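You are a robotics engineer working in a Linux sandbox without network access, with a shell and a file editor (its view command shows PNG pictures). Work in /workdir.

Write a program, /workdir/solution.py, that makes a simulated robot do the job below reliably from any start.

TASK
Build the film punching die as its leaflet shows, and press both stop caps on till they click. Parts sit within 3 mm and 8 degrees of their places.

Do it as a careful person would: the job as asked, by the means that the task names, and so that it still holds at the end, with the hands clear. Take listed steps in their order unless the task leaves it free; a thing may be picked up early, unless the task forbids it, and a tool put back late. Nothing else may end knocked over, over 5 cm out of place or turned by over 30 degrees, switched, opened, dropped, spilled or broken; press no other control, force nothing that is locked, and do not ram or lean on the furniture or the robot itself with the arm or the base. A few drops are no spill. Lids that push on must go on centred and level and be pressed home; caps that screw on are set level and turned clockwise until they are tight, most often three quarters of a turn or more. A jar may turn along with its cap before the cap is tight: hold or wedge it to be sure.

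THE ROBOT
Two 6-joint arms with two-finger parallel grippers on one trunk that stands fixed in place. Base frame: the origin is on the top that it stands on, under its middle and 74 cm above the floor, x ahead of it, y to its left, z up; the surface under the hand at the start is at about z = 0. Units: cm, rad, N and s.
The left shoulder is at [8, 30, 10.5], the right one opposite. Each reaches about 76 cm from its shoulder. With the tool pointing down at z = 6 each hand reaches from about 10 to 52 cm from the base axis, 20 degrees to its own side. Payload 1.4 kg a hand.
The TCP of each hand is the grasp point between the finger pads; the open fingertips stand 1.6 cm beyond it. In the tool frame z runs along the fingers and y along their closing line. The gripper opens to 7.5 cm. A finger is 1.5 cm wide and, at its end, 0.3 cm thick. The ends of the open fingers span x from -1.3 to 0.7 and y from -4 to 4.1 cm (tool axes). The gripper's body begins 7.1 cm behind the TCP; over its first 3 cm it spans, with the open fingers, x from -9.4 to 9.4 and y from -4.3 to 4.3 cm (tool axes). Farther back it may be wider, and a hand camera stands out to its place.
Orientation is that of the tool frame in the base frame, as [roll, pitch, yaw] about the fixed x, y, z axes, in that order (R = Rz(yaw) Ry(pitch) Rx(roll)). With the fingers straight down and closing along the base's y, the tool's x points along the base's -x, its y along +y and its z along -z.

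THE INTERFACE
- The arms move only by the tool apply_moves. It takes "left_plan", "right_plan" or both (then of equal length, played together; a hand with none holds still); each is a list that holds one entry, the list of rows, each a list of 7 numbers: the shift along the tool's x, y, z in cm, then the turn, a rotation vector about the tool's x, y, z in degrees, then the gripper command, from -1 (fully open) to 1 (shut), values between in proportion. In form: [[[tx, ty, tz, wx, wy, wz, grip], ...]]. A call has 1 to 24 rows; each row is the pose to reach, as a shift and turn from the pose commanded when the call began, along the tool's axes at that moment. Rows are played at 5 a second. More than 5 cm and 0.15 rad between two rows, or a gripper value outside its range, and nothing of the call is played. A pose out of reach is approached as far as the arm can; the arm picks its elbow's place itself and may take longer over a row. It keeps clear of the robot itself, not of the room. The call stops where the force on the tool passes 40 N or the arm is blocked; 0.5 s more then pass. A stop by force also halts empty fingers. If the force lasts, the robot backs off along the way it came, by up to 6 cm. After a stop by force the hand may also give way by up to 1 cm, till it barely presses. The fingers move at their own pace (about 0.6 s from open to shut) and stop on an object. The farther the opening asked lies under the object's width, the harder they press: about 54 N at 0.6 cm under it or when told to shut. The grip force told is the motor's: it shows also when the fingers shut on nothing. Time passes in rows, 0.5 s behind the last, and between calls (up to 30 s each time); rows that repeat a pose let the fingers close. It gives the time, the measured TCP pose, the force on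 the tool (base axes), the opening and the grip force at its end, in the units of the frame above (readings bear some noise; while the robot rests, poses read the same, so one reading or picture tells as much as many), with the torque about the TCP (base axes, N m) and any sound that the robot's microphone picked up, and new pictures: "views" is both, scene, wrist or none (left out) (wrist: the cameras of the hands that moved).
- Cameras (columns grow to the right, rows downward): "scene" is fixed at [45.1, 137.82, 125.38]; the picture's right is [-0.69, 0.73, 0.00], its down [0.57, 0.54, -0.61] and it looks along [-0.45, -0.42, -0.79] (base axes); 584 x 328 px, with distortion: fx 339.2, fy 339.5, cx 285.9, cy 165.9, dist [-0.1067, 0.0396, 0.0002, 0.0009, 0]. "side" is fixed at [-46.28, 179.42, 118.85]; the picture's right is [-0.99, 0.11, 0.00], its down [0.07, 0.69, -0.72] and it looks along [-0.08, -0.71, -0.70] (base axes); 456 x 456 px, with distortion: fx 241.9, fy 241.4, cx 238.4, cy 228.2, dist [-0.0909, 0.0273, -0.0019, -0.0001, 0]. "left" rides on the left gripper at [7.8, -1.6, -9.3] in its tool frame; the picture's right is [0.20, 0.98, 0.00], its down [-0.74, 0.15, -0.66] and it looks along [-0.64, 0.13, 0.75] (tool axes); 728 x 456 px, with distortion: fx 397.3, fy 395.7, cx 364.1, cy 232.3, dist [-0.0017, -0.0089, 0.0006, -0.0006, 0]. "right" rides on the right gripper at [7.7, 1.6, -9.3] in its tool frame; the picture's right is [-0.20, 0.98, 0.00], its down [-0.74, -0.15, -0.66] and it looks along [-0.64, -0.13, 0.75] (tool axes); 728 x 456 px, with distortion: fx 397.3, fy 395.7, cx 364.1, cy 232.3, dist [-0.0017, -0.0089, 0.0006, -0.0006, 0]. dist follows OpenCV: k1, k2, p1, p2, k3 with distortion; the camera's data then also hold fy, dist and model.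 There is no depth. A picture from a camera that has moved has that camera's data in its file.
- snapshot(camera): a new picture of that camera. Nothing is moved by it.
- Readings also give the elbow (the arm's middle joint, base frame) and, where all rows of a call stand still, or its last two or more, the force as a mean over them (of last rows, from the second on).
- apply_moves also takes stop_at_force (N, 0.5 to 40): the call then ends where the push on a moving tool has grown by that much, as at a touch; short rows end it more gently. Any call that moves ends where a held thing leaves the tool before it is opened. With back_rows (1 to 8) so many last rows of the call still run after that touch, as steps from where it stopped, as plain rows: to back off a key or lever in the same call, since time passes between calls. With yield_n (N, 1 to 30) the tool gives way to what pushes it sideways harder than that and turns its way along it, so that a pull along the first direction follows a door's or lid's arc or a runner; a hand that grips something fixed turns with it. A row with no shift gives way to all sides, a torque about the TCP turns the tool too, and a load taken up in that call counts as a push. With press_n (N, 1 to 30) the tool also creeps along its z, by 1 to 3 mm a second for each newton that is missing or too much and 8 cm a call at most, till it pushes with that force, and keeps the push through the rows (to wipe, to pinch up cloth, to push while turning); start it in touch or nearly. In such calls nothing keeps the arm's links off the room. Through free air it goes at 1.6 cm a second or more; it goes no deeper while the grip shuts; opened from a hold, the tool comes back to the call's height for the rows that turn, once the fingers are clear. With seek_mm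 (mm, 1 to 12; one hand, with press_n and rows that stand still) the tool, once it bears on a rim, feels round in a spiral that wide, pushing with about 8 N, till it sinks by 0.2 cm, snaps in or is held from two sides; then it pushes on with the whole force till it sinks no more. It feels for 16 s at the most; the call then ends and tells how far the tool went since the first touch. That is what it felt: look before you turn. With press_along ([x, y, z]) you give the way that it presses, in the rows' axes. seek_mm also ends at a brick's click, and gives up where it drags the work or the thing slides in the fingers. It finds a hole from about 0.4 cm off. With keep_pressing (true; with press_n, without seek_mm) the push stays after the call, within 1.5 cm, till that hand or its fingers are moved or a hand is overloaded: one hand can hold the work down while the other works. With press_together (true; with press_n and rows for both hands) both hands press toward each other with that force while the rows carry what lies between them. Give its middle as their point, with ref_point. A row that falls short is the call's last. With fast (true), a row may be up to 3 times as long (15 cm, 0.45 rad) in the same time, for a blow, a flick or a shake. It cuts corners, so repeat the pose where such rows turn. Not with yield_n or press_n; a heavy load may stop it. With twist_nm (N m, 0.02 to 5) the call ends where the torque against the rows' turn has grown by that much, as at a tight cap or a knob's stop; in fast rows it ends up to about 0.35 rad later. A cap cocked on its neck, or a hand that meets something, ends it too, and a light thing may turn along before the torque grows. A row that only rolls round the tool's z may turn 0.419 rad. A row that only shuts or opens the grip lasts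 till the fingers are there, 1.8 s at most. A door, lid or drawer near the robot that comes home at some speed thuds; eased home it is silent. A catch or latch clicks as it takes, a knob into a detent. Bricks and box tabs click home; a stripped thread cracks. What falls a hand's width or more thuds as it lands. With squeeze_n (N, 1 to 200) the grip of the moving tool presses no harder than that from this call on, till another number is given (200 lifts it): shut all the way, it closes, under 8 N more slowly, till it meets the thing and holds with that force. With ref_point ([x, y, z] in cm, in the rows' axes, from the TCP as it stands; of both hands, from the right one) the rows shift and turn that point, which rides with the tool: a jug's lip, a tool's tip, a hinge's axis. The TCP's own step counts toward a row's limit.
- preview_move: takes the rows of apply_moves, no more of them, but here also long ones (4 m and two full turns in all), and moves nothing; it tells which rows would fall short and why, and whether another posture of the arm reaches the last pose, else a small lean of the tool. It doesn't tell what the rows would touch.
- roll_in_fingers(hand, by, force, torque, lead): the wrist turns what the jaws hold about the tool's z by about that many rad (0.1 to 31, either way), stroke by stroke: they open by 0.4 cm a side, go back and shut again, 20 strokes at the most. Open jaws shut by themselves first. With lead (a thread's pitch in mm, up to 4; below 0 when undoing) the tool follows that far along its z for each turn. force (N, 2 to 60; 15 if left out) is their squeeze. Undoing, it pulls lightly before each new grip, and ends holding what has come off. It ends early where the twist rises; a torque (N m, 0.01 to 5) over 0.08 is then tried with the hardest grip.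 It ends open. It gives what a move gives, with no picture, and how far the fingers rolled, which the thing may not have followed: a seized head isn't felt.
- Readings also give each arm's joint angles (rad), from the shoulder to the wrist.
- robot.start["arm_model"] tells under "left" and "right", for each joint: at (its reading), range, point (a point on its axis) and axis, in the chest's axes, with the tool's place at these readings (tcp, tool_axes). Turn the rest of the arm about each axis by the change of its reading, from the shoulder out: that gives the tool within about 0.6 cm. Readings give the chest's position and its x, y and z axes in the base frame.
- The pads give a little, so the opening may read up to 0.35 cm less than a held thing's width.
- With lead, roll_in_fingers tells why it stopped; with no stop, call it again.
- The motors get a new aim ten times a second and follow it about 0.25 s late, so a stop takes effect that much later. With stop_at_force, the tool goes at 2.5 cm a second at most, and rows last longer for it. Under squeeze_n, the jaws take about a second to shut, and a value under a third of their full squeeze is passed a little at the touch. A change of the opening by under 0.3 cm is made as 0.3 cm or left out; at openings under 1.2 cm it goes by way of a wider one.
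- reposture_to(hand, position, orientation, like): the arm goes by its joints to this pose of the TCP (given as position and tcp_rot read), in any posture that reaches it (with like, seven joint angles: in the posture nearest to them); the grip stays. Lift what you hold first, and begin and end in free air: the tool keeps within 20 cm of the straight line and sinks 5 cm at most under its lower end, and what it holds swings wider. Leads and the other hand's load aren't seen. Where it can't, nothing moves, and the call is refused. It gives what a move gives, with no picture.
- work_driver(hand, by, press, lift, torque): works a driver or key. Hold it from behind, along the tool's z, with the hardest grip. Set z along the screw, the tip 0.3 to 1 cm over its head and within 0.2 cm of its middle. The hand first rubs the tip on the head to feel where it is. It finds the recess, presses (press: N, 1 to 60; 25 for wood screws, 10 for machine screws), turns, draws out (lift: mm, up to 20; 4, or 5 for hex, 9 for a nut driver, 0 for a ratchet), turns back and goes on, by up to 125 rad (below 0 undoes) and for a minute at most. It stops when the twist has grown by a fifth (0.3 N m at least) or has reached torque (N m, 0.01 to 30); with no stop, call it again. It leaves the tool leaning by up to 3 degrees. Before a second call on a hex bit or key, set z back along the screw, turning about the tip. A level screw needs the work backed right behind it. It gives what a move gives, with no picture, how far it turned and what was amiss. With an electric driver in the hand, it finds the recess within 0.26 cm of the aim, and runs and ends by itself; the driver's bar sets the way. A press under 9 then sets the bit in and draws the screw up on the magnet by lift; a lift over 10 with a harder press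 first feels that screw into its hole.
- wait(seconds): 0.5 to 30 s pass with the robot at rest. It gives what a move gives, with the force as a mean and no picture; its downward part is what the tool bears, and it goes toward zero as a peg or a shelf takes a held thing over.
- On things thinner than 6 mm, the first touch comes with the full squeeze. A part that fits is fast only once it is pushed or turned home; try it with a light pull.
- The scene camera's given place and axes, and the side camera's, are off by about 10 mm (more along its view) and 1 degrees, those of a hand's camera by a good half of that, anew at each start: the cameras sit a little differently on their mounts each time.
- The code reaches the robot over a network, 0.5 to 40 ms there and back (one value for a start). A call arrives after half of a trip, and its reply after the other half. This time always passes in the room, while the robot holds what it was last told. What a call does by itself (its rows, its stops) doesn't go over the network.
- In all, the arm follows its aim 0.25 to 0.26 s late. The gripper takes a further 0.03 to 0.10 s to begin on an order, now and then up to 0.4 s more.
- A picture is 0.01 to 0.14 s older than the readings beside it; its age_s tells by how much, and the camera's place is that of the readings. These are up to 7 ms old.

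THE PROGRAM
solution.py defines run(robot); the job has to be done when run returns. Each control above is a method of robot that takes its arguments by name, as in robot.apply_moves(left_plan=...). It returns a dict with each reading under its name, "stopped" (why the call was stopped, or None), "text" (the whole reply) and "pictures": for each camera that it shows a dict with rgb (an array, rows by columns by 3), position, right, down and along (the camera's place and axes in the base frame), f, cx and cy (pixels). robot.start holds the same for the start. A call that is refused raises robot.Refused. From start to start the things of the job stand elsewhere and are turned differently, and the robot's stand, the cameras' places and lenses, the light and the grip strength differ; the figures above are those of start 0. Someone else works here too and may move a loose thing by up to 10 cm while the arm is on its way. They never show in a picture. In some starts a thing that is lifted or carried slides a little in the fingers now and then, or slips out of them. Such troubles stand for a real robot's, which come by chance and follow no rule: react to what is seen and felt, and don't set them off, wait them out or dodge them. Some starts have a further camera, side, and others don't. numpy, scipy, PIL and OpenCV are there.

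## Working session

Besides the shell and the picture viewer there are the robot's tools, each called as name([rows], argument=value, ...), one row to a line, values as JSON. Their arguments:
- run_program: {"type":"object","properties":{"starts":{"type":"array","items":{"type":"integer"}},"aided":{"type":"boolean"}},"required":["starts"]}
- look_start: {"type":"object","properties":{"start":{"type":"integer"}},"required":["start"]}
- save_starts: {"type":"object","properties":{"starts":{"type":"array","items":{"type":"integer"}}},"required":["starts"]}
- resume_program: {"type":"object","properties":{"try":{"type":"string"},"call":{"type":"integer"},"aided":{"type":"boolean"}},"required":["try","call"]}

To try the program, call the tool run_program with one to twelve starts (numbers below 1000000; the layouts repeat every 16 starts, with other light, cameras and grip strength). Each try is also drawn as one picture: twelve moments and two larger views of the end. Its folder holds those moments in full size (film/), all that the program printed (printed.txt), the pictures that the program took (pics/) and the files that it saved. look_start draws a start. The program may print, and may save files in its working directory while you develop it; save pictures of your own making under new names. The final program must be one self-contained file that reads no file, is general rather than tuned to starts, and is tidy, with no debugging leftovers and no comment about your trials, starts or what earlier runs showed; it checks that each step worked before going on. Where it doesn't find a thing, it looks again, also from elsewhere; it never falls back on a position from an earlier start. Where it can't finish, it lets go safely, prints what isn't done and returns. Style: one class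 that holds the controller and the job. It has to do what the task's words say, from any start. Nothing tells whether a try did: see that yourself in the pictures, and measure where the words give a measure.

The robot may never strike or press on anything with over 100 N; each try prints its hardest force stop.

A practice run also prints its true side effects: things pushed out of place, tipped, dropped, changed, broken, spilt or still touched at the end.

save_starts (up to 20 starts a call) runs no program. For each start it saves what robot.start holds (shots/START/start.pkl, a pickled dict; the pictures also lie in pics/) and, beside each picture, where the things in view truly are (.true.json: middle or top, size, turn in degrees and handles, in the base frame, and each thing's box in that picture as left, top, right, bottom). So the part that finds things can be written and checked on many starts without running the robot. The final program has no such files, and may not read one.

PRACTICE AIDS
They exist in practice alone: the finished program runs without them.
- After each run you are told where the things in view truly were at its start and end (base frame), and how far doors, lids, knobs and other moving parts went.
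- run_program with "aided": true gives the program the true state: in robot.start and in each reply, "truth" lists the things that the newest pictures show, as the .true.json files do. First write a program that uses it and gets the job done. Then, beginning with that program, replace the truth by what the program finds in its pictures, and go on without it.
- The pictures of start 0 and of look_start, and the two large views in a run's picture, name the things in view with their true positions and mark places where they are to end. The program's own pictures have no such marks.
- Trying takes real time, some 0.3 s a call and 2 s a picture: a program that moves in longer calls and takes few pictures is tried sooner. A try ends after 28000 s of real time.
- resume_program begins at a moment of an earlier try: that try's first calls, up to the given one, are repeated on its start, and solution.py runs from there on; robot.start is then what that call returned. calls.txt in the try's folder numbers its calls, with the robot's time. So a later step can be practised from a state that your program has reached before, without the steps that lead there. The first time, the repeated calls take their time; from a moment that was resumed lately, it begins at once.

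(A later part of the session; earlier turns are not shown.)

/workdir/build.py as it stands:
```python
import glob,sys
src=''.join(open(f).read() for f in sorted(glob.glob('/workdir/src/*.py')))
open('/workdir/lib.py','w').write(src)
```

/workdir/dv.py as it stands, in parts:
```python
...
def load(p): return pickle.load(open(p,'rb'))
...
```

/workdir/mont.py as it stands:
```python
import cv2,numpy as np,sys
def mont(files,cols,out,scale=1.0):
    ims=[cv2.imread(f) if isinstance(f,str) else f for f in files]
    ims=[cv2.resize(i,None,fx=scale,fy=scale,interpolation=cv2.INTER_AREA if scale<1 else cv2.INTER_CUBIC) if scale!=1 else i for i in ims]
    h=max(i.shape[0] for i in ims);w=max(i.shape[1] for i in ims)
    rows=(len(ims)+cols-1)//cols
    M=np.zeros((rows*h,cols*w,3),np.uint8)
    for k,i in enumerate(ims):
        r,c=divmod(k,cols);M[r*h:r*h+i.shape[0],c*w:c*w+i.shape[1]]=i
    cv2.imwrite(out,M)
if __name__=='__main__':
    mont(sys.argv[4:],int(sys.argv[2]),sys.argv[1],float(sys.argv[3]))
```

```bash
cd /workdir && cat src/e_control.py; cat dv.py; cat t.py
```

```text
# ---------------------------------------------------------------- the controller and the job

HOME = np.array([0.0, -0.3, 1.62, 1.44, 1.57, 0.0])
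# Views from above: the side that the camera looks to, and the arm's heading (inward is positive).
SWEEP = ((1, -0.2), (1, 0.4), (1, 0.85), (-1, 1.15), (-1, 0.6), (-1, 0.0))
OUTER_SWEEP = ((-1, -0.6), (-1, -1.2), (1, -1.5), (1, -0.85))
MARKS = ("base", "rack", "die plate", "guide plate", "top plate")
LOOSE = ("top plate", "guide plate", "die plate", "window punch", "spring", "spring", "cap", "cap", "square punch", "pilot punch")
GOOD_FIT = 0.75


def overhead(side, heading):
    return HOME + (heading, 0, 0, 0, -0.43 * side, 1.9 * side)


def nearest_alike(name, pose, to):
    """Of the poses in which a thing looks the same, the one turned most like another."""
    turned = yaw_of(inv(pose) @ to)
    step = 2 * np.pi / KINDS[name].turns if KINDS[name].turns else 1e-9
    return pose @ flat(0, 0, np.rint(turned / step) * step)


class DieBuilder:
    def __init__(self, robot):
        self.robot = robot
        self.arms = {hand: new_arm(robot.start, hand) for hand in HANDS}
        self.things, self.sightings, self.heard = [], [], ""
        self.read(robot.start)
        for hand, arm in self.arms.items():
            arm.hand, arm.aim, arm.grip, arm.held, arm.bench = hand, arm.joints, -1.0, None, None
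            arm.mount = inv(forward(arm, arm.joints)[0]) @ new_view(robot.start["pictures"][hand]).given

    # ------------------------------------------------------------ moving

    def read(self, reply):
        self.reply = reply
        self.heard += reply.get("text", "")
        for hand, arm in self.arms.items():
            if hand + "_position" in reply:
                pose = frame(Rotation.from_euler("xyz", reply[hand + "_tcp_rot"]).as_matrix(), reply[hand + "_position"])
                arm.joints = inverse(arm, pose, np.array(reply[hand + "_joint angles"])[JOINTS], arm.low - 0.1, arm.high + 0.1)[0]
                arm.opening, arm.force = reply[hand + "_gripper_width"], np.array(reply[hand + "_ft_force"])

    @staticmethod
    def rows(arm, start, path):
        steps = twist(inv(forward(arm, start)[0]) @ forward(arm, np.array(path))[0])
        return [[[*map(float, step[:3]), *map(float, step[3:] / DEG), arm.grip] for step in steps]]

    def play(self, arm, path, **options):
        """Plays a list of joint angles, one a row. True if the arm was not stopped on the way."""
        for first in range(0, len(path), 24):
            part = path[first:first + 24]
            self.read(self.robot.apply_moves(**{arm.hand + "_plan": self.rows(arm, arm.aim, part)}, views="none", **options))
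            if self.reply["stopped"] or "out of reach" in self.reply["text"]:
                arm.aim = arm.joints
                return False
            arm.aim = part[-1]
        return True

    @staticmethod
    def swing(arm, start, end, pace=1.0):
        """Rows that turn the joints evenly from start to end, easing in and out."""
        poses = forward(arm, np.linspace(start, end, 21))[0]
        steps = twist(inv(poses[:-1]) @ poses[1:])
        count = int(20 * 1.3 * max(norm(steps[:, :3]).max() / 4.8, norm(steps[:, 3:]).max() / 0.145) / pace) + 1
        speed = np.minimum(1, np.minimum(np.arange(count) + 1, count - np.arange(count)) / (1 + min(3, count // 4)))
        return [start + (end - start) * part for part in np.cumsum(speed) / speed.sum()]

    @staticmethod
    def line(arm, start, end, step=1.5):
        """Rows that take the tool straight from start to end."""
        first, last = forward(arm, np.array([start, end]))[0]
        whole = twist(inv(first) @ last)
        parts = np.linspace(0, 1, int(max(norm(whole[:3]) / step, norm(whole[3:]) / 0.08)) + 2)[1:]
        poses = np.array([first @ untwist(whole * part) for part in parts])
        return list(inverse(arm, poses, start + np.outer(parts, end - start), arm.low - 0.1, arm.high + 0.1)[0])

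    def open_to(self, arm, opening, **options):
        arm.grip = float(np.clip(1 - opening / 3.75, -1, 1))
        self.play(arm, [arm.aim] * 4, **options)

    # ------------------------------------------------------------ looking

    def look(self, arm):
        """A picture of the resting hand's camera, with the place that the calibration gives it."""
        view = new_view(self.robot.snapshot(camera=arm.hand)["pictures"][arm.hand])
        view.hand, view.joints, view.opening, view.labels = arm.hand, arm.joints, arm.opening, None
        view.riders = [(hand_shape(arm.opening), np.eye(4))] + ([(arm.held.kind.shape, arm.hold)] if arm.held else [])
        self.settle_view(view)
        return view

    def settle_view(self, view):
        view.tool = true_tool(self.arms[view.hand], view.joints)
        view.camera = view.tool @ self.arms[view.hand].mount

    def labelled(self, view):
        if view.labels is None:
            arm = self.arms[view.hand]
            view.labels = colour_labels(view, arm.bench, [(shape, inv(arm.mount) @ pose) for shape, pose in view.riders])
        return view, view.camera

    def sight(self, view, movers, without=()):
        """What fit takes: these shapes in a view, with the hand and the other things in front of them."""
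        blockers = [(shape, view.tool @ pose) for shape, pose in view.riders]
        blockers += [(t.kind.shape, t.pose) for t in self.things if t.state not in ("held", "lost") and all(t is not other for other in without)
                     and min(norm(t.pose[:2, 3] - pose[:2, 3]) for _, pose in movers) < 22]
        return view, view.camera, movers, blockers

    def fit_thing(self, view, name, pose, spread, without=()):
        found = fit([self.sight(view, [(KINDS[name].shape, pose)], without)], pose, np.array(spread))
        found.pose = found.move @ pose
        return found

    def named(self, name, state=None):
        return [t for t in self.things if t.name == name and state in (None, t.state)]

    def add_thing(self, name, pose, state="loose"):
        self.things.append(Bag(name=name, kind=KINDS[name], pose=pose, state=state, mark=Bag(pose=pose)))
        return self.things[-1]

    def note_sighting(self, view, thing, found):
        self.sightings.append(new_sighting(self.arms[view.hand], view, view.camera, thing.mark, found.pose, found.info))

    def recalibrate(self):
        """Fits the arms and marks anew; what sits on the base or the rack goes along with it."""
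        calibrate(self.arms, self.sightings)
        for thing in self.things:
            if thing.name in MARKS and thing.state in ("fixed", "loose") and thing.mark:
                for rider in self.things:
                    if getattr(rider, "on", None) is thing:
                        rider.pose = thing.mark.pose @ inv(thing.pose) @ rider.pose
                thing.pose = thing.mark.pose

    # ------------------------------------------------------------ the survey

    def sweep(self, arm, stations):
        views = []
        for k, station in enumerate(stations):
            arm.grip = 1.0 if k % 2 else -1.0
            goal = overhead(*station)
            if self.play(arm, self.swing(arm, arm.aim, goal) + [goal] * 2):
                views.append(self.look(arm))
        return views

    def find_mount(self, arm, views):
        """Finds where the camera sits on the hand from the outline of the fingers, open and shut."""
        mount = inv(forward(arm, views[0].joints)[0]) @ views[0].given
        sights = []
        for group in ([v for v in views if v.opening > 5], [v for v in views if v.opening < 5]):
            mean = Bag(lens=group[0].lens, rgb=np.mean([v.rgb for v in group], 0))
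            sights.append((mean, mount, [(finger_outline(np.mean([v.opening for v in group])), np.eye(4))], []))
        best = max((fit(sights, mount, np.array([0.7] * 3 + [0.6 * DEG] * 3), seed) for seed in range(3)), key=lambda found: found.share)
        arm.mount, arm.bench = inv(best.move) @ mount, bench_colour(views)

    def spot_marks(self, views):
        """Seeks the large things in each view by itself, as long as the arms are not calibrated."""
        for view in views:
            self.settle_view(view)
            grid = new_grid((0, view.camera[1, 3] - 36), (54, view.camera[1, 3] + 36), 0.4)
            for name in MARKS:
                kind = KINDS[name]
                chart = colour_map([self.labelled(view)], kind.colour, grid, kind.top)
                fits = [self.fit_thing(view, name, flat(x, y, yaw + flip), (0.5, 0.5, 1.2, 0.06, 0.06, 0.04), self.things)
                        for _, x, y, yaw in find_outline(chart, grid, kind.outline, kind.turns, 2, 1.1) for flip in (0, np.pi)[:3 - kind.turns]]
                found = max(fits, key=lambda f: f.share * (f.count > 90), default=None)
                if found and found.share > GOOD_FIT + 0.03 and found.count > 90:
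                    known = self.named(name)
                    pose = nearest_alike(name, found.pose, known[0].pose if known else np.eye(4))
                    thing = known[0] if known else self.add_thing(name, flat(*pose[:2, 3], yaw_of(pose)), "fixed" if name in MARKS[:2] else "loose")
                    self.note_sighting(view, thing, self.fit_thing(view, name, pose, (0.05, 0.05, 0.1, 0.005, 0.005, 0.005), self.things))

    def measure_marks(self, view, slack=1.0):
        """Notes where a view shows the large things whose places are known."""
        for thing in self.things:
            if thing.name in MARKS and thing.state in ("fixed", "loose") and thing.mark and norm(thing.pose[:2, 3] - view.camera[:2, 3]) < 45:
                found = self.fit_thing(view, thing.name, thing.pose, slack * np.array([0.3, 0.3, 0.3, 0.012, 0.012, 0.012]), [thing])
                if found.share > GOOD_FIT and found.count > 70:
                    self.note_sighting(view, thing, found)

    def bench_beyond(self, arm, station, views):
        """Whether the views show bench under and beyond the place of the hand at a station."""
        place = forward(arm, overhead(*station))[0][:2, 3]
        place = place + 7 * unit(place - arm.points[0, :2])
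        return colour_map([self.labelled(v) for v in views], "bench", new_grid(place - 6, place + 6, 0.5), 0).mean() > 0

    def survey(self):
        """Looks over the bench with both hands and calibrates them on what they see."""
        views = []
        for arm in self.arms.values():
            self.play(arm, self.swing(arm, arm.aim, HOME))
        for arm in self.arms.values():
            own = self.sweep(arm, SWEEP)
            if arm.bench is None:
                self.find_mount(arm, own)
            self.spot_marks(own)
            if any(np.sign(arm.points[0, 1]) * base.pose[1, 3] > 15 for base in self.named("base")):
                for station in OUTER_SWEEP:
                    if not self.bench_beyond(arm, station, own):
                        break
                    own += self.sweep(arm, [station])
                self.spot_marks(own[len(SWEEP):])
            self.play(arm, self.swing(arm, arm.aim, HOME))
            views += own
        if self.sightings:
            self.recalibrate()
            self.sightings = []
            for view in views:
                self.settle_view(view)
                self.measure_marks(view, 1.5)
            self.recalibrate()
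        for view in views:
            self.settle_view(view)
        return views

    # ------------------------------------------------------------ finding the parts

    def candidates(self, name, views, grid, without=()):
        """Places where the views show such a part standing free on the bench: (merit, pose), best first."""
        kind, sights = KINDS[name], [self.labelled(view) for view in views]
        chart, bench = (colour_map(sights, colour, grid, z) for colour, z in ((kind.colour, kind.top), ("bench", 0.5)))
        out = []
        for score, x, y, yaw in find_outline(chart, grid, kind.outline, kind.turns, 10, 0.7):
            around = carry(flat(x, y, yaw), np.c_[kind.outline + 1.5 * unit(kind.outline), np.zeros(len(kind.outline))])[:, :2]
            if sample(bench, (around[None] - grid.low) / grid.cell).mean() < -0.3:
                continue
            near = sorted(views, key=lambda view: norm(view.camera[:2, 3] - (x, y)))
            for flip in (0, np.pi)[:1 + (kind.turns == 1)]:
                pose = flat(x, y, yaw + flip)
                fits = [self.fit_thing(view, name, pose, (0.3, 0.3, 0.1, 0.003, 0.003, 0.1 if kind.turns else 1e-3), without)
                        for view in near if in_sight(view, view.camera, pose[None, :3, 3], [])[0]]
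                fits = [f for f in fits if f.count]
                if fits:
                    weights = np.array([f.count * (0.01 + f.share) ** 4 for f in fits])
                    move = np.average([f.x for f in fits], 0, weights)
                    share = np.average([f.share for f in fits], weights=[f.count for f in fits])
                    out.append((score / 2 + share, pose @ flat(move[0], move[1], move[5])))
        return sorted(out, key=lambda item: -item[0])
"""offline helpers"""
import sys,os,pickle,glob,time
sys.path.insert(0,'/workdir'); exec(open('/workdir/build.py').read())
from lib import *
import lib
from mont import mont
np.set_printoptions(precision=2,suppress=True,linewidth=200)
def load(p): return pickle.load(open(p,'rb'))
OFF=[0,-30,-10,-30,-40,0,-20,-40,-40,-40,-10,-30,-10,-30,-40,-30]
TR=load('/workdir/truth.pkl')
def tool(r,h): return frame(Rotation.from_euler('xyz',r[h+'_tcp_rot']).as_matrix(),r[h+'_position'])
def mkview(r,h):
    v=new_view(r['pictures'][h]);vars(v).update(hand=h,tool=tool(r,h),joints=np.array(r[h+'_joint angles'])[JOINTS],opening=r[h+'_gripper_width'],tag=r.get('tag'));return v
def views(D,tag=None): return [mkview(r,h) for r in D['log'] if tag is None or r.get('tag')==tag for h in r.get('pictures',{}) if h in HANDS]
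def draw(view,cam,movers,blockers=[],scale=2,gamma=.8,im=None,col=(0,255,0)):
    if im is None:
        im=cv2.resize(np.ascontiguousarray(view.rgb[...,::-1]).clip(0,255).astype('u1'),None,fx=scale,fy=scale,interpolation=cv2.INTER_CUBIC)
        im=(255*(im/255.)**gamma).astype('u1')
    for sh,M in movers:
        P=carry(M,edge_samples(sh,carry(inv(M),cam[:3,3]))[0]);P=P[in_sight(view,cam,P,list(movers)+list(blockers))]
        for p in project(view,cam,P)[0]: cv2.circle(im,tuple(np.round(((p+.5)*scale-.5)*16).astype(int)),12,col,-1,cv2.LINE_AA,4)
    return im
def allpts(cam,movers):
    P=[];W=[]
    for sh,M in movers:
        p,w=edge_samples(sh,carry(inv(M),cam[:3,3]));P.append(carry(M,p));W.append(w@M[:3,:3].T)
    return np.vstack(P),np.vstack(W)
def tune(sets,g,free,widths=(3,2,2,1.2,1.2,.8,.8,.8),gprior=.3):
    """sets: Bag(sights=fn(g)->[(view,cam,movers,blockers)], origin, spread, x)"""
    g0=dict(g)
    for width in widths:
        n=len(free);H=np.eye(n)/gprior**2;b=np.array([g0[k]-g[k] for k in free])/gprior**2;keep=[];res=[]
        for S in sets:
            move=S.origin@untwist(S.x)@inv(S.origin);Js=[];Gs=[];ms=[];ws=[]
            base=S.sights(g);pert=[]
            for k in free:
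                for d in(1e-3,-1e-3):
                    p=S.sights({**g,k:g[k]+d})
                    if all(sum(len(s.points)+sum(len(r[3]) for r in s.rods) for s,_ in a[2])==sum(len(s.points)+sum(len(r[3]) for r in s.rods) for s,_ in c[2]) for a,c in zip(p,base)): break
                else: p=base
                pert.append((p,d))
            for i,(v,cam,mv,bl) in enumerate(base):
                mv=[(s,move@M) for s,M in mv];J,place,st=edge_profiles(v,cam,mv,bl,move@S.origin,int(3*width)+2)
                if not len(J): continue
                P,W=allpts(cam,mv);seen=in_sight(v,cam,P,bl+mv);uv=project(v,cam,P[seen])[0];t=unit(project(v,cam,P[seen]+.01*W[seen])[0]-uv);nn=np.c_[-t[:,1],t[:,0]]
                Gs.append(np.array([((project(v,cam,allpts(cam,[(s,move@M) for s,M in p[i][2]])[0][seen])[0]-uv)*nn).sum(1)/d for p,d in pert]).reshape(n,len(uv)).T)
                pick=np.arange(len(place)),(st*np.exp(-.5*(place/(1.5*width))**2)).argmax(1)
                Js.append(J);ms.append(place[pick]);ws.append(st[pick]/(1+(place[pick]/width)**2)**2/.25)
            if not Js: continue
            J=np.vstack(Js);G=np.vstack(Gs);m=np.concatenate(ms);w=np.concatenate(ws);Pr=np.diag(1/np.square(S.spread))
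            A=np.linalg.inv(J.T@(J*w[:,None])+Pr);B=J.T@(G*w[:,None]);c=J.T@(w*m)-Pr@S.x
            H+=G.T@(G*w[:,None])-B.T@A@B;b+=G.T@(w*m)-B.T@A@c;keep.append((S,A,B,c));res.append(np.abs(m));S.share=np.mean(np.exp(-.5*(m/.7)**2)*(w>0))
        d=np.linalg.solve(H,b) if n else np.zeros(0)
        for k,x in zip(free,d): g[k]=float(g[k]+x)
        for S,A,B,c in keep: S.x=S.x+A@(c-B@d)
    print('median miss',np.median(np.concatenate(res)),{k:(round(g[k],3),round(float(s),3)) for k,s in zip(free,np.sqrt(np.diag(np.linalg.inv(H))))})
    return g
from cal import *
for k in range(8):
    D=load(f'runs/011_start{k}/log.pkl')
    B=DieBuilder(Bag(start=D['start']));V=views(D,'survey')
    V=[v for v in V if v.joints[0]>-.3 or v.hand=='left']
    for v in V: v.labels=None;v.riders=[(hand_shape(v.opening),np.eye(4))];v.joints=inverse(B.arms[v.hand],v.tool,v.joints)[0]
    for h in HANDS: B.find_mount(B.arms[h],[v for v in V if v.hand==h])
    t=time.time();B.spot_marks(V);B.recalibrate();n=len(B.sightings);B.sightings=[]
    for v in V: B.settle_view(v);B.measure_marks(v,1.5)
    B.recalibrate()
    for v in V: B.settle_view(v)
    print('==',k,n,len(B.sightings),[t.name for t in B.things],round(time.time()-t))
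    base=B.named('base')[0].pose;W=flat(27.5,40.5+OFF[k])@inv(base);grid=new_grid((0,base[1,3]-48),(60,base[1,3]+40),.15)
    for name in('window punch','spring','cap','square punch','pilot punch'):
        t=time.time();out=''
        for m,P in B.candidates(name,V,grid)[:4]:
            p=(W@P)[:2,3];near=min(TR[k],key=lambda t:norm(np.array(t['centre'][:2])-p));d=norm(np.array(near['centre'][:2])-p)
            out+=f" {m:.2f}:{near['name'].split()[-2][:3] if d<1.5 else p.round()}{'' if d>1.5 else '(%.2f)'%d}"
        print(name,out,round(time.time()-t,1))
```

```bash
cd /workdir && cat dev.py solution.py cal.py mont.py; python3 -c "
import pickle
T=pickle.load(open('truth.pkl','rb'))
for t in T[0]: print(t)
"; ls runs/011_start0 runs/011_start0/film; cat runs/011_start0/printed.txt | head -30
```

```text
from kin import *
import pickle
class Dev:
    def __init__(s,robot):
        s.robot=robot; s.r=robot.start; s.start=robot.start
        s.arm={h:Arm(robot.start,h) for h in('left','right')}
        s.cmd={h:tool(s.r,h) for h in s.arm}; s.g={h:-1 for h in s.arm}
        s.log=[]
    def rec(s,r,**k):
        r=dict(r); r.update(k); r['cmd']={h:s.cmd[h].copy() for h in s.cmd}; s.r=r; s.log.append(r); 
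        extra=[l for l in r['text'].split('\n') if not l.startswith(('left_','right_','chest','time_s','left joints','right joints'))]
        if extra: print('NOTE',len(s.log),extra)
        return r
    def play(s,paths,views='none',tag=None,**kw):
        n=max(len(p) for p in paths.values())
        paths={h:list(p)+[p[-1]]*(n-len(p)) for h,p in paths.items()}
        for a in range(0,n,24):
            plans={}
            for h,p in paths.items():
                I=inv(s.cmd[h]); rows=[]
                for M in p[a:a+24]:
                    D=I@M; rows.append([float(v) for v in D[:3,3]]+[float(v) for v in np.degrees(logR(D[:3,:3]))]+[float(s.g[h])])
                plans[h+'_plan']=[rows]; s.cmd[h]=p[a:a+24][-1]
            r=s.robot.apply_moves(**plans,views=views if a+24>=n else 'none',**kw)
            if r['stopped'] or 'out of reach' in r['text']:
                for h in paths: s.cmd[h]=tool(r,h)
                return s.rec(r,tag=tag)
            r=s.rec(r,tag=tag)
        return r
    def jpath(s,h,q):
        A=s.arm[h]; q0,_=A.ik(s.cmd[h],joints(s.r,h))
        for n in range(1,200):
            P=[s.cmd[h]]+[A.fk(q0+(q-q0)*k/n) for k in range(1,n+1)]
            D=[inv(a)@b for a,b in zip(P,P[1:])]
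            if all(np.linalg.norm(d[:3,3])<4.5 and np.linalg.norm(logR(d[:3,:3]))<0.14 for d in D): return P[1:]
    def lpath(s,h,G,step=4.0):
        M=s.cmd[h]; w=logR(M[:3,:3].T@G[:3,:3]); d=G[:3,3]-M[:3,3]
        n=int(max(np.linalg.norm(d)/step,np.linalg.norm(w)/0.13))+1
        return [T(M[:3,:3]@rv(w*k/n),M[:3,3]+d*k/n) for k in range(1,n+1)]
    def jmove(s,qs,hold=1,**kw):
        P={h:s.jpath(h,np.array(q,float)) for h,q in qs.items()}
        return s.play({h:p+p[-1:]*hold for h,p in P.items()},**kw)
    def move(s,h,G,hold=1,step=4.0,**kw):
        p=s.lpath(h,G,step); return s.play({h:p+p[-1:]*hold},**kw)
    def save(s): pickle.dump({'start':s.start,'log':s.log},open('log.pkl','wb'))
import sys; sys.path.insert(0,'/workdir')
from dev import *
SW=[(1,-1.5),(1,-.85),(1,-.2),(1,.45),(1,1.0),(-1,1.15),(-1,.6),(-1,0),(-1,-.6),(-1,-1.2)]
def run(robot):
    d=Dev(robot)
    home=[0,-0.3,1.62,1.44,1.57,0]
    d.jmove({'left':home,'right':home})
    for i in range(10):
        d.g={h:(-1,1)[i%2] for h in d.g}
        d.jmove({h:[a,-.3,1.62,1.44,1.57-.43*s,1.9*s] for h,(s,a) in (('left',SW[i]),('right',SW[(i+5)%10]))},hold=3,views='wrist',tag='survey')
    d.save()
from dv import *
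BIG=('base','rack','top plate','guide plate','die plate')
def setup(k,verbose=False):
  D=load(f'runs/011_start{k}/log.pkl');arms={h:new_arm(D['start'],h) for h in HANDS};V=views(D,'survey')
  if k in(0,5): V=[v for v in V if not(v.hand=='right' and v.joints[0]<-.5)]
  for h in HANDS:
    W=[v for v in V if v.hand==h];A=arms[h];mount=inv(W[2].tool)@W[2].given
    U=[Bag(lens=W[0].lens,opening=w,rgb=np.mean([u.rgb for u in W if abs(u.opening-w)<.3],0)) for w in(0,7.5)]
    f=fit([(v,mount,[(finger_outline(v.opening),np.eye(4))],[]) for v in U],mount,np.r_[[.6]*3,[.01]*3]);A.mount=inv(f.move)@mount
    bench=bench_colour(W)
    for v in W: v.joints=inverse(A,v.tool,v.joints)[0];v.hs=hand_shape(v.opening);v.labels=colour_labels(v,bench,[(v.hs,inv(A.mount))])
  marks={};S=[]
  for v in V:
    A=arms[v.hand];M=true_tool(A,v.joints);cam=M@A.mount;grid=new_grid((0,cam[1,3]-36),(54,cam[1,3]+36),.4)
    for n in BIG:
        K=KINDS[n];best=None
        for sc,x,y,yaw in find_outline(colour_map([(v,cam)],K.colour,grid,K.top),grid,K.outline,K.turns,2,1.1):
            for a in ((0,np.pi) if K.turns==1 else (np.pi*(np.cos(yaw)<0),)):
                P=flat(x,y,yaw+a);f=fit([(v,cam,[(K.shape,P)],[(v.hs,M)])],P,np.r_[.5,.5,1.2,.06,.06,.04]);P=f.move@P
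                if best is None or f.share>best[0].share: best=(f,P,sc)
        if best:
            f,P,sc=best
            if verbose: print(v.hand,v.joints[0].round(1),n,round(sc,2),P[:3,3],round(yaw_of(P)/DEG),round(f.share,2),f.count)
            if f.share>.75 and f.count>80:
                m=marks.setdefault(n,Bag(name=n,pose=flat(*P[:2,3],yaw_of(P))));S.append(new_sighting(A,v,cam,m,P,f.info))
  return D,arms,V,marks,S
if __name__=='__main__':
  for k in range(8):
    t=time.time();D,arms,V,marks,S=setup(k,k==3)
    calibrate(arms,S);print(k,round(time.time()-t),[s.hand[0]+s.mark.name[0]+str(round(float(s.miss))) for s in S])
    for h in HANDS: print(arms[h].errors*np.r_[[57.3]*12,1,1,1,[57.3]*3])
import cv2,numpy as np,sys
def mont(files,cols,out,scale=1.0):
    ims=[cv2.imread(f) if isinstance(f,str) else f for f in files]
    ims=[cv2.resize(i,None,fx=scale,fy=scale,interpolation=cv2.INTER_AREA if scale<1 else cv2.INTER_CUBIC) if scale!=1 else i for i in ims]
    h=max(i.shape[0] for i in ims);w=max(i.shape[1] for i in ims)
    rows=(len(ims)+cols-1)//cols
    M=np.zeros((rows*h,cols*w,3),np.uint8)
    for k,i in enumerate(ims):
        r,c=divmod(k,cols);M[r*h:r*h+i.shape[0],c*w:c*w+i.shape[1]]=i
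    cv2.imwrite(out,M)
if __name__=='__main__':
    mont(sys.argv[4:],int(sys.argv[2]),sys.argv[1],float(sys.argv[3]))
{'name': 'black die plate', 'centre': [34.2, 64.0, 0.5], 'size': [12.0, 5.6, 1.0], 'yaw': 168.0, 'tilt': 0, 'foot_top_z': [0.0, 1.0]}
{'name': 'brass guide plate', 'centre': [10.4, 52.2, 0.4], 'size': [12.0, 5.6, 0.8], 'yaw': 57.0, 'tilt': 0, 'foot_top_z': [0.0, 0.8]}
{'name': 'red top plate', 'centre': [40.8, 29.3, 0.6], 'size': [18.4, 4.8, 1.2], 'yaw': 58.0, 'tilt': 0, 'foot_top_z': [0.0, 1.2]}
{'name': 'window punch', 'centre': [40.3, 52.3, 1.7], 'size': [3.0, 2.6, 3.3], 'yaw': 51.0, 'tilt': 0, 'foot_top_z': [0.0, 3.3]}
{'name': 'yellow die spring', 'centre': [13.7, 26.8, 1.9], 'size': [2.1, 2.1, 3.8], 'yaw': -72.0, 'tilt': 0, 'foot_top_z': [0.0, 3.8]}
{'name': 'yellow die spring', 'centre': [18.9, 9.0, 1.9], 'size': [2.1, 2.1, 3.8], 'yaw': 141.0, 'tilt': 0, 'foot_top_z': [0.0, 3.8]}
{'name': 'black stop cap', 'centre': [48.5, 12.4, 0.9], 'size': [2.0, 2.0, 1.8], 'yaw': 107.0, 'tilt': 0, 'foot_top_z': [0.0, 1.8]}
{'name': 'black stop cap', 'centre': [39.5, 10.8, 0.9], 'size': [2.0, 2.0, 1.8], 'yaw': -126.0, 'tilt': 0, 'foot_top_z': [0.0, 1.8]}
{'name': 'scrap tray', 'centre': [31.5, -39.0, 1.1], 'size': [12.0, 19.0, 2.2], 'yaw': -90.0, 'tilt': 0, 'foot_top_z': [0.0, 2.2]}
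{'name': 'black front bezel', 'centre': [28.0, -19.0, 3.8], 'size': [13.2, 6.0, 0.8], 'yaw': -90.0, 'tilt': 0, 'foot_top_z': [3.4, 4.2]}
{'name': 'new screen', 'centre': [28.0, -19.0, 2.6], 'size': [12.8, 5.2, 0.8], 'yaw': -90.0, 'tilt': 0, 'foot_top_z': [2.2, 3.0]}
{'name': 'display leaflet', 'centre': [58.9, -19.0, 13.3], 'size': [42.0, 19.3, 26.5], 'yaw': -90.0, 'tilt': 0, 'foot_top_z': [0.0, 26.5]}
{'name': 'punching die leaflet', 'centre': [61.6, 36.2, 13.3], 'size': [42.0, 19.3, 26.5], 'yaw': -88.0, 'tilt': 0, 'foot_top_z': [0.0, 26.5]}
{'name': 'cracked screen', 'centre': [25.5, 0.5, 1.6], 'size': [12.8, 5.2, 0.8], 'yaw': -87.0, 'tilt': 0, 'foot_top_z': [1.2, 2.0]}
{'name': 'yellow plug', 'centre': [21.7, 83.5, 0.6], 'size': [1.5, 1.2, 5.0], 'yaw': 180.0, 'tilt': 90, 'foot_top_z': [0.0, 1.2]}
{'name': 'green plug', 'centre': [17.6, 84.8, 0.6], 'size': [1.1, 1.1, 5.1], 'yaw': 180.0, 'tilt': 90, 'foot_top_z': [0.0, 1.1]}
{'name': 'blue plug', 'centre': [29.9, 84.3, 0.6], 'size': [2.0, 1.1, 4.6], 'yaw': -180.0, 'tilt': 90, 'foot_top_z': [0.0, 1.1]}
{'name': 'square punch', 'centre': [18.4, 18.5, 1.7], 'size': [1.5, 1.5, 3.3], 'yaw': 82.0, 'tilt': 0, 'foot_top_z': [0.0, 3.3]}
{'name': 'steel dowel', 'centre': [23.9, 22.4, 2.0], 'size': [0.8, 0.8, 4.0], 'yaw': -90.0, 'tilt': 0, 'foot_top_z': [0.0, 4.0]}
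{'name': 'steel dowel', 'centre': [23.9, 17.6, 2.0], 'size': [0.8, 0.8, 4.0], 'yaw': -90.0, 'tilt': 0, 'foot_top_z': [0.0, 4.0]}
{'name': 'pilot punch', 'centre': [35.2, 14.3, 1.7], 'size': [1.3, 1.3, 3.3], 'yaw': -44.0, 'tilt': 0, 'foot_top_z': [0.0, 3.3]}
{'name': 'panel back case', 'centre': [28.0, -19.0, 2.9], 'size': [13.2, 6.0, 4.5], 'yaw': -90.0, 'tilt': 0, 'foot_top_z': [0.6, 5.1]}
{'name': 'silver thumb nut', 'centre': [28.0, -24.6, 4.9], 'size': [2.4, 2.4, 1.5], 'yaw': -90.0, 'tilt': 0, 'foot_top_z': [4.2, 5.7]}
{'name': 'clear cover window', 'centre': [28.0, -19.0, 3.2], 'size': [13.0, 5.6, 0.4], 'yaw': -90.0, 'tilt': 0, 'foot_top_z': [3.0, 3.4]}
{'name': 'silver thumb nut', 'centre': [28.0, -13.4, 4.9], 'size': [2.4, 2.4, 1.5], 'yaw': -90.0, 'tilt': 0, 'foot_top_z': [4.2, 5.7]}
runs/011_start0:
calls.txt
film
film.png
log.pkl
pics
printed.txt
solution.py

runs/011_start0/film:
00_0s.png
01_0s.png
02_7s.png
03_7s.png
04_13s.png
05_13s.png
06_20s.png
07_20s.png
08_26s.png
09_26s.png
10_30s.png
11_30s.png
NOTE 7 ['stops so far: 1, the hardest at 64 N', 'stopped in row 3 (right hand): the force on the tool passed its limit at 64 N (the readings are from after the stop); the commanded pose is now the measured one']
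NOTE 8 ['the right forearm leant on something, up to 25 N', 'stops so far: 2, the hardest at 64 N', 'stopped in row 20 (right hand): the arm was blocked; the commanded pose is now the measured one']
NOTE 9 ['stops so far: 2, the hardest at 64 N']
NOTE 10 ['stops so far: 2, the hardest at 64 N']
NOTE 11 ['stops so far: 2, the hardest at 64 N']
NOTE 12 ['stops so far: 2, the hardest at 64 N']
```

View /workdir/start0/pics/000_scene.png

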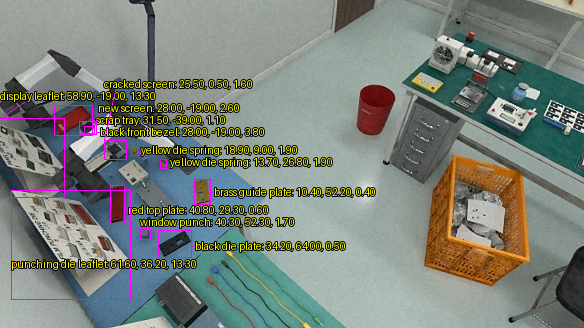

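```bash
cd /workdir && ls v pics start0/pics; python3 -c "
import pickle,numpy as np
T=pickle.load(open('truth.pkl','rb'))
OFF=[0,-30,-10,-30,-40,0,-20,-40,-40,-40,-10,-30,-10,-30,-40,-30]
for k in range(16):
    print(k,OFF[k],' '.join('%s(%.0f,%.0f,%s)'%(t['name'].replace('the ','').replace(' ','_')[:14],t['centre'][0],t['centre'][1]-OFF[k],t.get('turn_deg',t.get('yaw',''))) for t in T[k] if 'centre' in t))
"
```

```text
pics:

start0/pics:
000_left.json
000_left.png
000_right.json
000_right.png
000_scene.json
000_scene.png
000_side.json
000_side.png

v:
a.png
b.png
c.png
0 0 black_die_plat(34,64,168.0) brass_guide_pl(10,52,57.0) red_top_plate(41,29,58.0) window_punch(40,52,51.0) yellow_die_spr(14,27,-72.0) yellow_die_spr(19,9,141.0) black_stop_cap(48,12,107.0) black_stop_cap(40,11,-126.0) scrap_tray(32,-39,-90.0) black_front_be(28,-19,-90.0) new_screen(28,-19,-90.0) display_leafle(59,-19,-90.0) punching_die_l(62,36,-88.0) cracked_screen(26,0,-87.0) yellow_plug(22,84,180.0) green_plug(18,85,180.0) blue_plug(30,84,-180.0) square_punch(18,18,82.0) steel_dowel(24,22,-90.0) steel_dowel(24,18,-90.0) pilot_punch(35,14,-44.0) panel_back_cas(28,-19,-90.0) silver_thumb_n(28,-25,-90.0) clear_cover_wi(28,-19,-90.0) silver_thumb_n(28,-13,-90.0)
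1 -30 black_die_plat(35,66,3.0) brass_guide_pl(13,36,-174.0) red_top_plate(41,43,70.0) window_punch(26,58,27.0) square_punch(16,24,11.0) yellow_die_spr(36,26,118.0) yellow_die_spr(36,16,96.0) black_stop_cap(42,28,-146.0) black_stop_cap(15,16,-162.0) cracked_screen(26,0,-87.0) silver_thumb_n(28,-13,-90.0) black_front_be(28,-19,-90.0) clear_cover_wi(28,-19,-90.0) new_screen(28,-19,-90.0) panel_back_cas(28,-19,-90.0) display_leafle(59,-19,-90.0) yellow_plug(22,84,180.0) green_plug(18,85,180.0) black_plug(26,86,180.0) blue_plug(30,84,-180.0) punching_die_l(60,33,-83.0) steel_dowel(24,22,-90.0) pilot_punch(8,17,-142.0) steel_dowel(24,18,-90.0) red_plug(34,86,180.0)
2 -10 black_die_plat(36,66,81.0) brass_guide_pl(16,57,17.0) red_top_plate(38,43,-88.0) window_punch(38,29,-102.0) square_punch(15,38,-124.0) yellow_die_spr(44,12,-87.0) yellow_die_spr(48,33,-82.0) black_stop_cap(17,20,55.0) black_stop_cap(43,31,-64.0) black_front_be(28,-19,-90.0) silver_thumb_n(28,-13,-90.0) display_leafle(59,-19,-90.0) punching_die_l(62,48,-90.0) scrap_tray(32,-39,-90.0) cracked_screen(26,0,-87.0) yellow_plug(22,84,180.0) blue_plug(30,84,-180.0) green_plug(18,85,180.0) steel_dowel(24,22,-90.0) steel_dowel(24,18,-90.0) pilot_punch(9,11,-96.0) silver_thumb_n(28,-25,-90.0) clear_cover_wi(28,-19,-90.0) new_screen(28,-19,-90.0) panel_back_cas(28,-19,-90.0)
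3 -30 black_die_plat(13,32,140.0) brass_guide_pl(34,60,168.0) red_top_plate(38,41,-90.0) window_punch(15,54,-78.0) yellow_die_spr(46,28,104.0) yellow_die_spr(20,14,-93.0) black_stop_cap(48,46,-6.0) cracked_screen(26,0,-87.0) silver_thumb_n(28,-13,-90.0) black_front_be(28,-19,-90.0) new_screen(28,-19,-90.0) panel_back_cas(28,-19,-90.0) punching_die_l(62,47,-90.0) display_leafle(59,-19,-90.0) silver_thumb_n(28,-25,-90.0) scrap_tray(32,-39,-90.0) yellow_plug(22,84,180.0) green_plug(18,85,180.0) black_plug(26,86,180.0) blue_plug(30,84,-180.0) red_plug(34,86,180.0) pilot_punch(31,28,71.0) black_stop_cap(17,20,20.0) square_punch(42,25,127.0) steel_dowel(24,22,-90.0) steel_dowel(24,18,-90.0)
4 -40 black_die_plat(38,60,-155.0) brass_guide_pl(10,46,75.0) red_top_plate(38,40,-87.0) window_punch(44,20,136.0) square_punch(18,37,-13.0) yellow_die_spr(46,52,103.0) yellow_die_spr(45,37,-173.0) black_stop_cap(40,26,-137.0) black_stop_cap(11,24,-41.0) cracked_screen(26,0,-87.0) red_plug(34,86,180.0) blue_plug(30,84,-180.0) black_plug(26,86,180.0) yellow_plug(22,84,180.0) silver_thumb_n(28,-13,-90.0) punching_die_l(58,47,-90.0) black_front_be(28,-19,-90.0) green_plug(18,85,180.0) clear_cover_wi(28,-19,-90.0) new_screen(28,-19,-90.0) panel_back_cas(28,-19,-90.0) pilot_punch(34,18,19.0) steel_dowel(24,22,-90.0) steel_dowel(24,18,-90.0)
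5 0 black_die_plat(26,60,130.0) brass_guide_pl(13,46,-73.0) red_top_plate(39,54,-91.0) window_punch(39,26,60.0) yellow_die_spr(49,12,126.0) black_stop_cap(40,40,122.0) scrap_tray(32,-39,-90.0) black_front_be(28,-19,-90.0) display_leafle(59,-19,-90.0) punching_die_l(59,42,-82.0) cracked_screen(26,0,-87.0) square_punch(21,37,-57.0) pilot_punch(22,43,77.0) steel_dowel(24,22,-90.0) black_stop_cap(15,28,-94.0) yellow_plug(22,84,180.0) green_plug(18,85,180.0) blue_plug(30,84,-180.0) steel_dowel(24,18,-90.0) yellow_die_spr(16,12,-131.0) new_screen(28,-19,-90.0) panel_back_cas(28,-19,-90.0) silver_thumb_n(28,-13,-90.0) silver_thumb_n(28,-25,-90.0) clear_cover_wi(28,-19,-90.0)
6 -20 black_die_plat(39,56,89.0) brass_guide_pl(22,61,65.0) red_top_plate(42,32,-75.0) window_punch(10,21,43.0) square_punch(53,19,-123.0) yellow_die_spr(34,30,46.0) yellow_die_spr(6,33,15.0) black_stop_cap(38,45,64.0) black_stop_cap(47,13,-12.0) silver_thumb_n(28,-13,-90.0) black_front_be(28,-19,-90.0) cracked_screen(26,0,-87.0) punching_die_l(60,44,-96.0) display_leafle(59,-19,-90.0) scrap_tray(32,-39,-90.0) yellow_plug(22,84,180.0) green_plug(18,85,180.0) black_plug(26,86,180.0) blue_plug(30,84,-180.0) pilot_punch(18,28,89.0) steel_dowel(24,22,-90.0) steel_dowel(24,18,-90.0) clear_cover_wi(28,-19,-90.0) new_screen(28,-19,-90.0)
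7 -40 black_die_plat(32,63,108.0) brass_guide_pl(18,61,164.0) red_top_plate(43,43,-80.0) window_punch(40,22,-163.0) pilot_punch(47,27,24.0) yellow_die_spr(14,38,38.0) yellow_die_spr(21,28,4.0) black_stop_cap(51,18,17.0) cracked_screen(26,0,-87.0) red_plug(34,86,180.0) blue_plug(30,84,-180.0) silver_thumb_n(28,-13,-90.0) punching_die_l(61,50,-88.0) black_front_be(28,-19,-90.0) new_screen(28,-19,-90.0) panel_back_cas(28,-19,-90.0) silver_thumb_n(28,-25,-90.0) black_plug(26,86,180.0) green_plug(18,85,180.0) yellow_plug(22,84,180.0) steel_dowel(24,22,-90.0) steel_dowel(24,18,-90.0) black_stop_cap(14,17,141.0) clear_cover_wi(28,-19,-90.0) square_punch(55,20,85.0)
8 -40 black_die_plat(32,60,71.0) brass_guide_pl(14,44,109.0) red_top_plate(44,44,-86.0) window_punch(43,6,30.0) yellow_die_spr(39,20,-87.0) black_stop_cap(42,17,6.0) cracked_screen(26,0,-87.0) red_plug(34,86,180.0) blue_plug(30,84,-180.0) display_leafle(59,-19,-90.0) punching_die_l(60,40,-93.0) wiring_chart(64,105,-90.0) green_plug(18,85,180.0) black_plug(26,86,180.0) yellow_plug(22,84,180.0) pilot_punch(22,39,-123.0) black_stop_cap(37,48,-21.0) square_punch(38,38,-177.0) steel_dowel(24,22,-90.0) steel_dowel(24,18,-90.0) silver_thumb_n(28,-13,-90.0) black_front_be(28,-19,-90.0) clear_cover_wi(28,-19,-90.0) yellow_die_spr(6,30,-156.0)
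9 -40 black_die_plat(34,63,-74.0) brass_guide_pl(18,59,128.0) red_top_plate(42,43,-72.0) window_punch(38,27,-53.0) yellow_die_spr(16,46,-165.0) yellow_die_spr(18,22,105.0) black_stop_cap(33,43,-24.0) black_stop_cap(37,19,-35.0) cracked_screen(26,0,-87.0) red_plug(34,86,180.0) blue_plug(30,84,-180.0) black_plug(26,86,180.0) yellow_plug(22,84,180.0) green_plug(18,85,180.0) punching_die_l(59,36,-91.0) black_front_be(28,-19,-90.0) new_screen(28,-19,-90.0) square_punch(21,39,-113.0) panel_back_cas(28,-19,-90.0) pilot_punch(18,28,-93.0) display_leafle(59,-19,-90.0) steel_dowel(24,22,-90.0) steel_dowel(24,18,-90.0)
10 -10 black_die_plat(36,66,-132.0) brass_guide_pl(9,59,42.0) red_top_plate(40,47,110.0) window_punch(18,26,128.0) square_punch(51,17,-64.0) yellow_die_spr(41,28,98.0) black_stop_cap(38,34,-128.0) black_front_be(28,-19,-90.0) new_screen(28,-19,-90.0) display_leafle(59,-19,-90.0) punching_die_l(61,42,-92.0) scrap_tray(32,-39,-90.0) cracked_screen(26,0,-87.0) blue_plug(30,84,-180.0) yellow_plug(22,84,180.0) green_plug(18,85,180.0) black_plug(26,86,180.0) red_plug(34,86,180.0) steel_dowel(24,22,-90.0) steel_dowel(24,18,-90.0) yellow_die_spr(9,21,-35.0) pilot_punch(41,16,-133.0) black_stop_cap(51,12,-89.0) silver_thumb_n(28,-25,-90.0) clear_cover_wi(28,-19,-90.0) silver_thumb_n(28,-13,-90.0) panel_back_cas(28,-19,-90.0)
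11 -30 black_die_plat(42,60,-116.0) brass_guide_pl(14,38,-4.0) red_top_plate(29,70,93.0) window_punch(33,55,-44.0) yellow_die_spr(16,48,55.0) yellow_die_spr(19,28,-11.0) black_stop_cap(45,45,93.0) cracked_screen(26,0,-87.0) silver_thumb_n(28,-13,-90.0) black_front_be(28,-19,-90.0) clear_cover_wi(28,-19,-90.0) new_screen(28,-19,-90.0) panel_back_cas(28,-19,-90.0) display_leafle(59,-19,-90.0) punching_die_l(61,41,-88.0) silver_thumb_n(28,-25,-90.0) yellow_plug(22,84,180.0) green_plug(18,85,180.0) black_plug(26,86,180.0) blue_plug(30,84,-180.0) red_plug(34,86,180.0) square_punch(8,31,80.0) pilot_punch(15,26,-176.0) steel_dowel(24,22,-90.0) steel_dowel(24,18,-90.0) black_stop_cap(9,19,-86.0)
12 -10 black_die_plat(10,57,48.0) brass_guide_pl(27,63,174.0) red_top_plate(36,31,-90.0) window_punch(53,15,48.0) yellow_die_spr(46,22,-87.0) yellow_die_spr(8,20,99.0) black_stop_cap(37,54,-56.0) black_stop_cap(36,43,103.0) black_front_be(28,-19,-90.0) silver_thumb_n(28,-25,-90.0) silver_thumb_n(28,-13,-90.0) display_leafle(59,-19,-90.0) punching_die_l(60,50,-92.0) scrap_tray(32,-39,-90.0) cracked_screen(26,0,-87.0) yellow_plug(22,84,180.0) black_plug(26,86,180.0) green_plug(18,85,180.0) square_punch(15,25,-51.0) steel_dowel(24,22,-90.0) steel_dowel(24,18,-90.0) pilot_punch(44,6,-37.0) clear_cover_wi(28,-19,-90.0) new_screen(28,-19,-90.0) panel_back_cas(28,-19,-90.0)
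13 -30 black_die_plat(41,51,128.0) brass_guide_pl(20,62,172.0) red_top_plate(41,18,97.0) window_punch(33,9,61.0) yellow_die_spr(45,32,91.0) yellow_die_spr(37,36,-160.0) cracked_screen(26,0,-87.0) silver_thumb_n(28,-13,-90.0) black_front_be(28,-19,-90.0) new_screen(28,-19,-90.0) panel_back_cas(28,-19,-90.0) display_leafle(59,-19,-90.0) punching_die_l(59,40,-87.0) silver_thumb_n(28,-25,-90.0) scrap_tray(32,-39,-90.0) square_punch(15,45,-163.0) black_stop_cap(18,50,155.0) yellow_plug(22,84,180.0) green_plug(18,85,180.0) black_plug(26,86,180.0) blue_plug(30,84,-180.0) pilot_punch(19,36,-87.0) steel_dowel(24,22,-90.0) steel_dowel(24,18,-90.0) black_stop_cap(34,15,82.0) clear_cover_wi(28,-19,-90.0)
14 -40 black_die_plat(40,56,85.0) brass_guide_pl(12,51,82.0) red_top_plate(24,63,83.0) window_punch(43,32,-115.0) yellow_die_spr(13,41,-25.0) yellow_die_spr(20,29,160.0) black_stop_cap(44,23,133.0) cracked_screen(26,0,-87.0) red_plug(34,86,180.0) silver_thumb_n(28,-13,-90.0) black_front_be(28,-19,-90.0) new_screen(28,-19,-90.0) panel_back_cas(28,-19,-90.0) punching_die_l(61,38,-95.0) display_leafle(59,-19,-90.0) silver_thumb_n(28,-25,-90.0) green_plug(18,85,180.0) black_plug(26,86,180.0) yellow_plug(22,84,180.0) blue_plug(30,84,-180.0) pilot_punch(35,42,142.0) square_punch(17,20,-31.0) steel_dowel(24,22,-90.0) steel_dowel(24,18,-90.0) black_stop_cap(12,21,-152.0) clear_cover_wi(28,-19,-90.0)
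15 -30 black_die_plat(9,45,-2.0) brass_guide_pl(28,61,-45.0) red_top_plate(39,42,-89.0) window_punch(45,20,39.0) square_punch(40,19,173.0) yellow_die_spr(45,42,90.0) yellow_die_spr(14,36,44.0) black_stop_cap(40,25,-168.0) black_stop_cap(45,30,-24.0) cracked_screen(26,0,-87.0) silver_thumb_n(28,-13,-90.0) black_front_be(28,-19,-90.0) new_screen(28,-19,-90.0) panel_back_cas(28,-19,-90.0) display_leafle(59,-19,-90.0) punching_die_l(59,35,-89.0) pilot_punch(19,46,129.0) yellow_plug(22,84,180.0) green_plug(18,85,180.0) black_plug(26,86,180.0) blue_plug(30,84,-180.0) steel_dowel(24,22,-90.0) steel_dowel(24,18,-90.0) clear_cover_wi(28,-19,-90.0) silver_thumb_n(28,-25,-90.0)
```

```bash
cd /workdir && cat > t2.py <<'E'
from dv import *
D=load('runs/008_start0/log.pkl')
print([(i,r.get('tag'),list(r.get('pictures',{}))) for i,r in enumerate(D['log']) if r.get('pictures')])
ims=[];seen=set()
for r in D['log']:
    if r.get('pictures') and r.get('tag') in('window','pilot','square','cap','spring','base') and r['tag'] not in seen:
        seen.add(r['tag']);ims.append(np.ascontiguousarray(list(r['pictures'].values())[0]['rgb'][...,::-1]))
mont(ims,2,'v/a.png')
D=load('runs/005_start0/log.pkl')
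ims=[np.ascontiguousarray(p['rgb'][...,::-1]) for r in D['log'] if r.get('tag')=='leaflet' for h,p in r['pictures'].items() if h=='left']
mont(ims[:1],1,'v/b.png',2)
E
python3 t2.py
```

```text
[(2, 'leaf', ['left']), (5, 'leaf', ['left']), (8, 'leaf', ['left']), (11, 'leaf', ['left']), (14, 'leaf', ['left']), (17, 'base', ['left']), (20, 'base', ['left']), (23, 'base', ['left']), (26, 'base', ['left']), (29, 'base', ['left']), (32, 'base', ['left']), (35, 'base', ['left']), (38, 'base', ['left']), (41, 'base', ['left']), (44, 'rack', ['left']), (47, 'rack', ['left']), (50, 'rack', ['left']), (53, 'rack', ['left']), (56, 'window', ['left']), (59, 'window', ['left']), (62, 'pilot', ['left']), (65, 'pilot', ['left']), (68, 'cap', ['left']), (71, 'cap', ['left']), (74, 'spring', ['left']), (77, 'spring', ['left']), (80, 'square', ['left']), (83, 'square', ['left']), (86, 'black', ['left']), (89, 'brass', ['left']), (92, 'brass', ['left']), (95, 'red', ['left']), (98, 'red', ['left'])]
```

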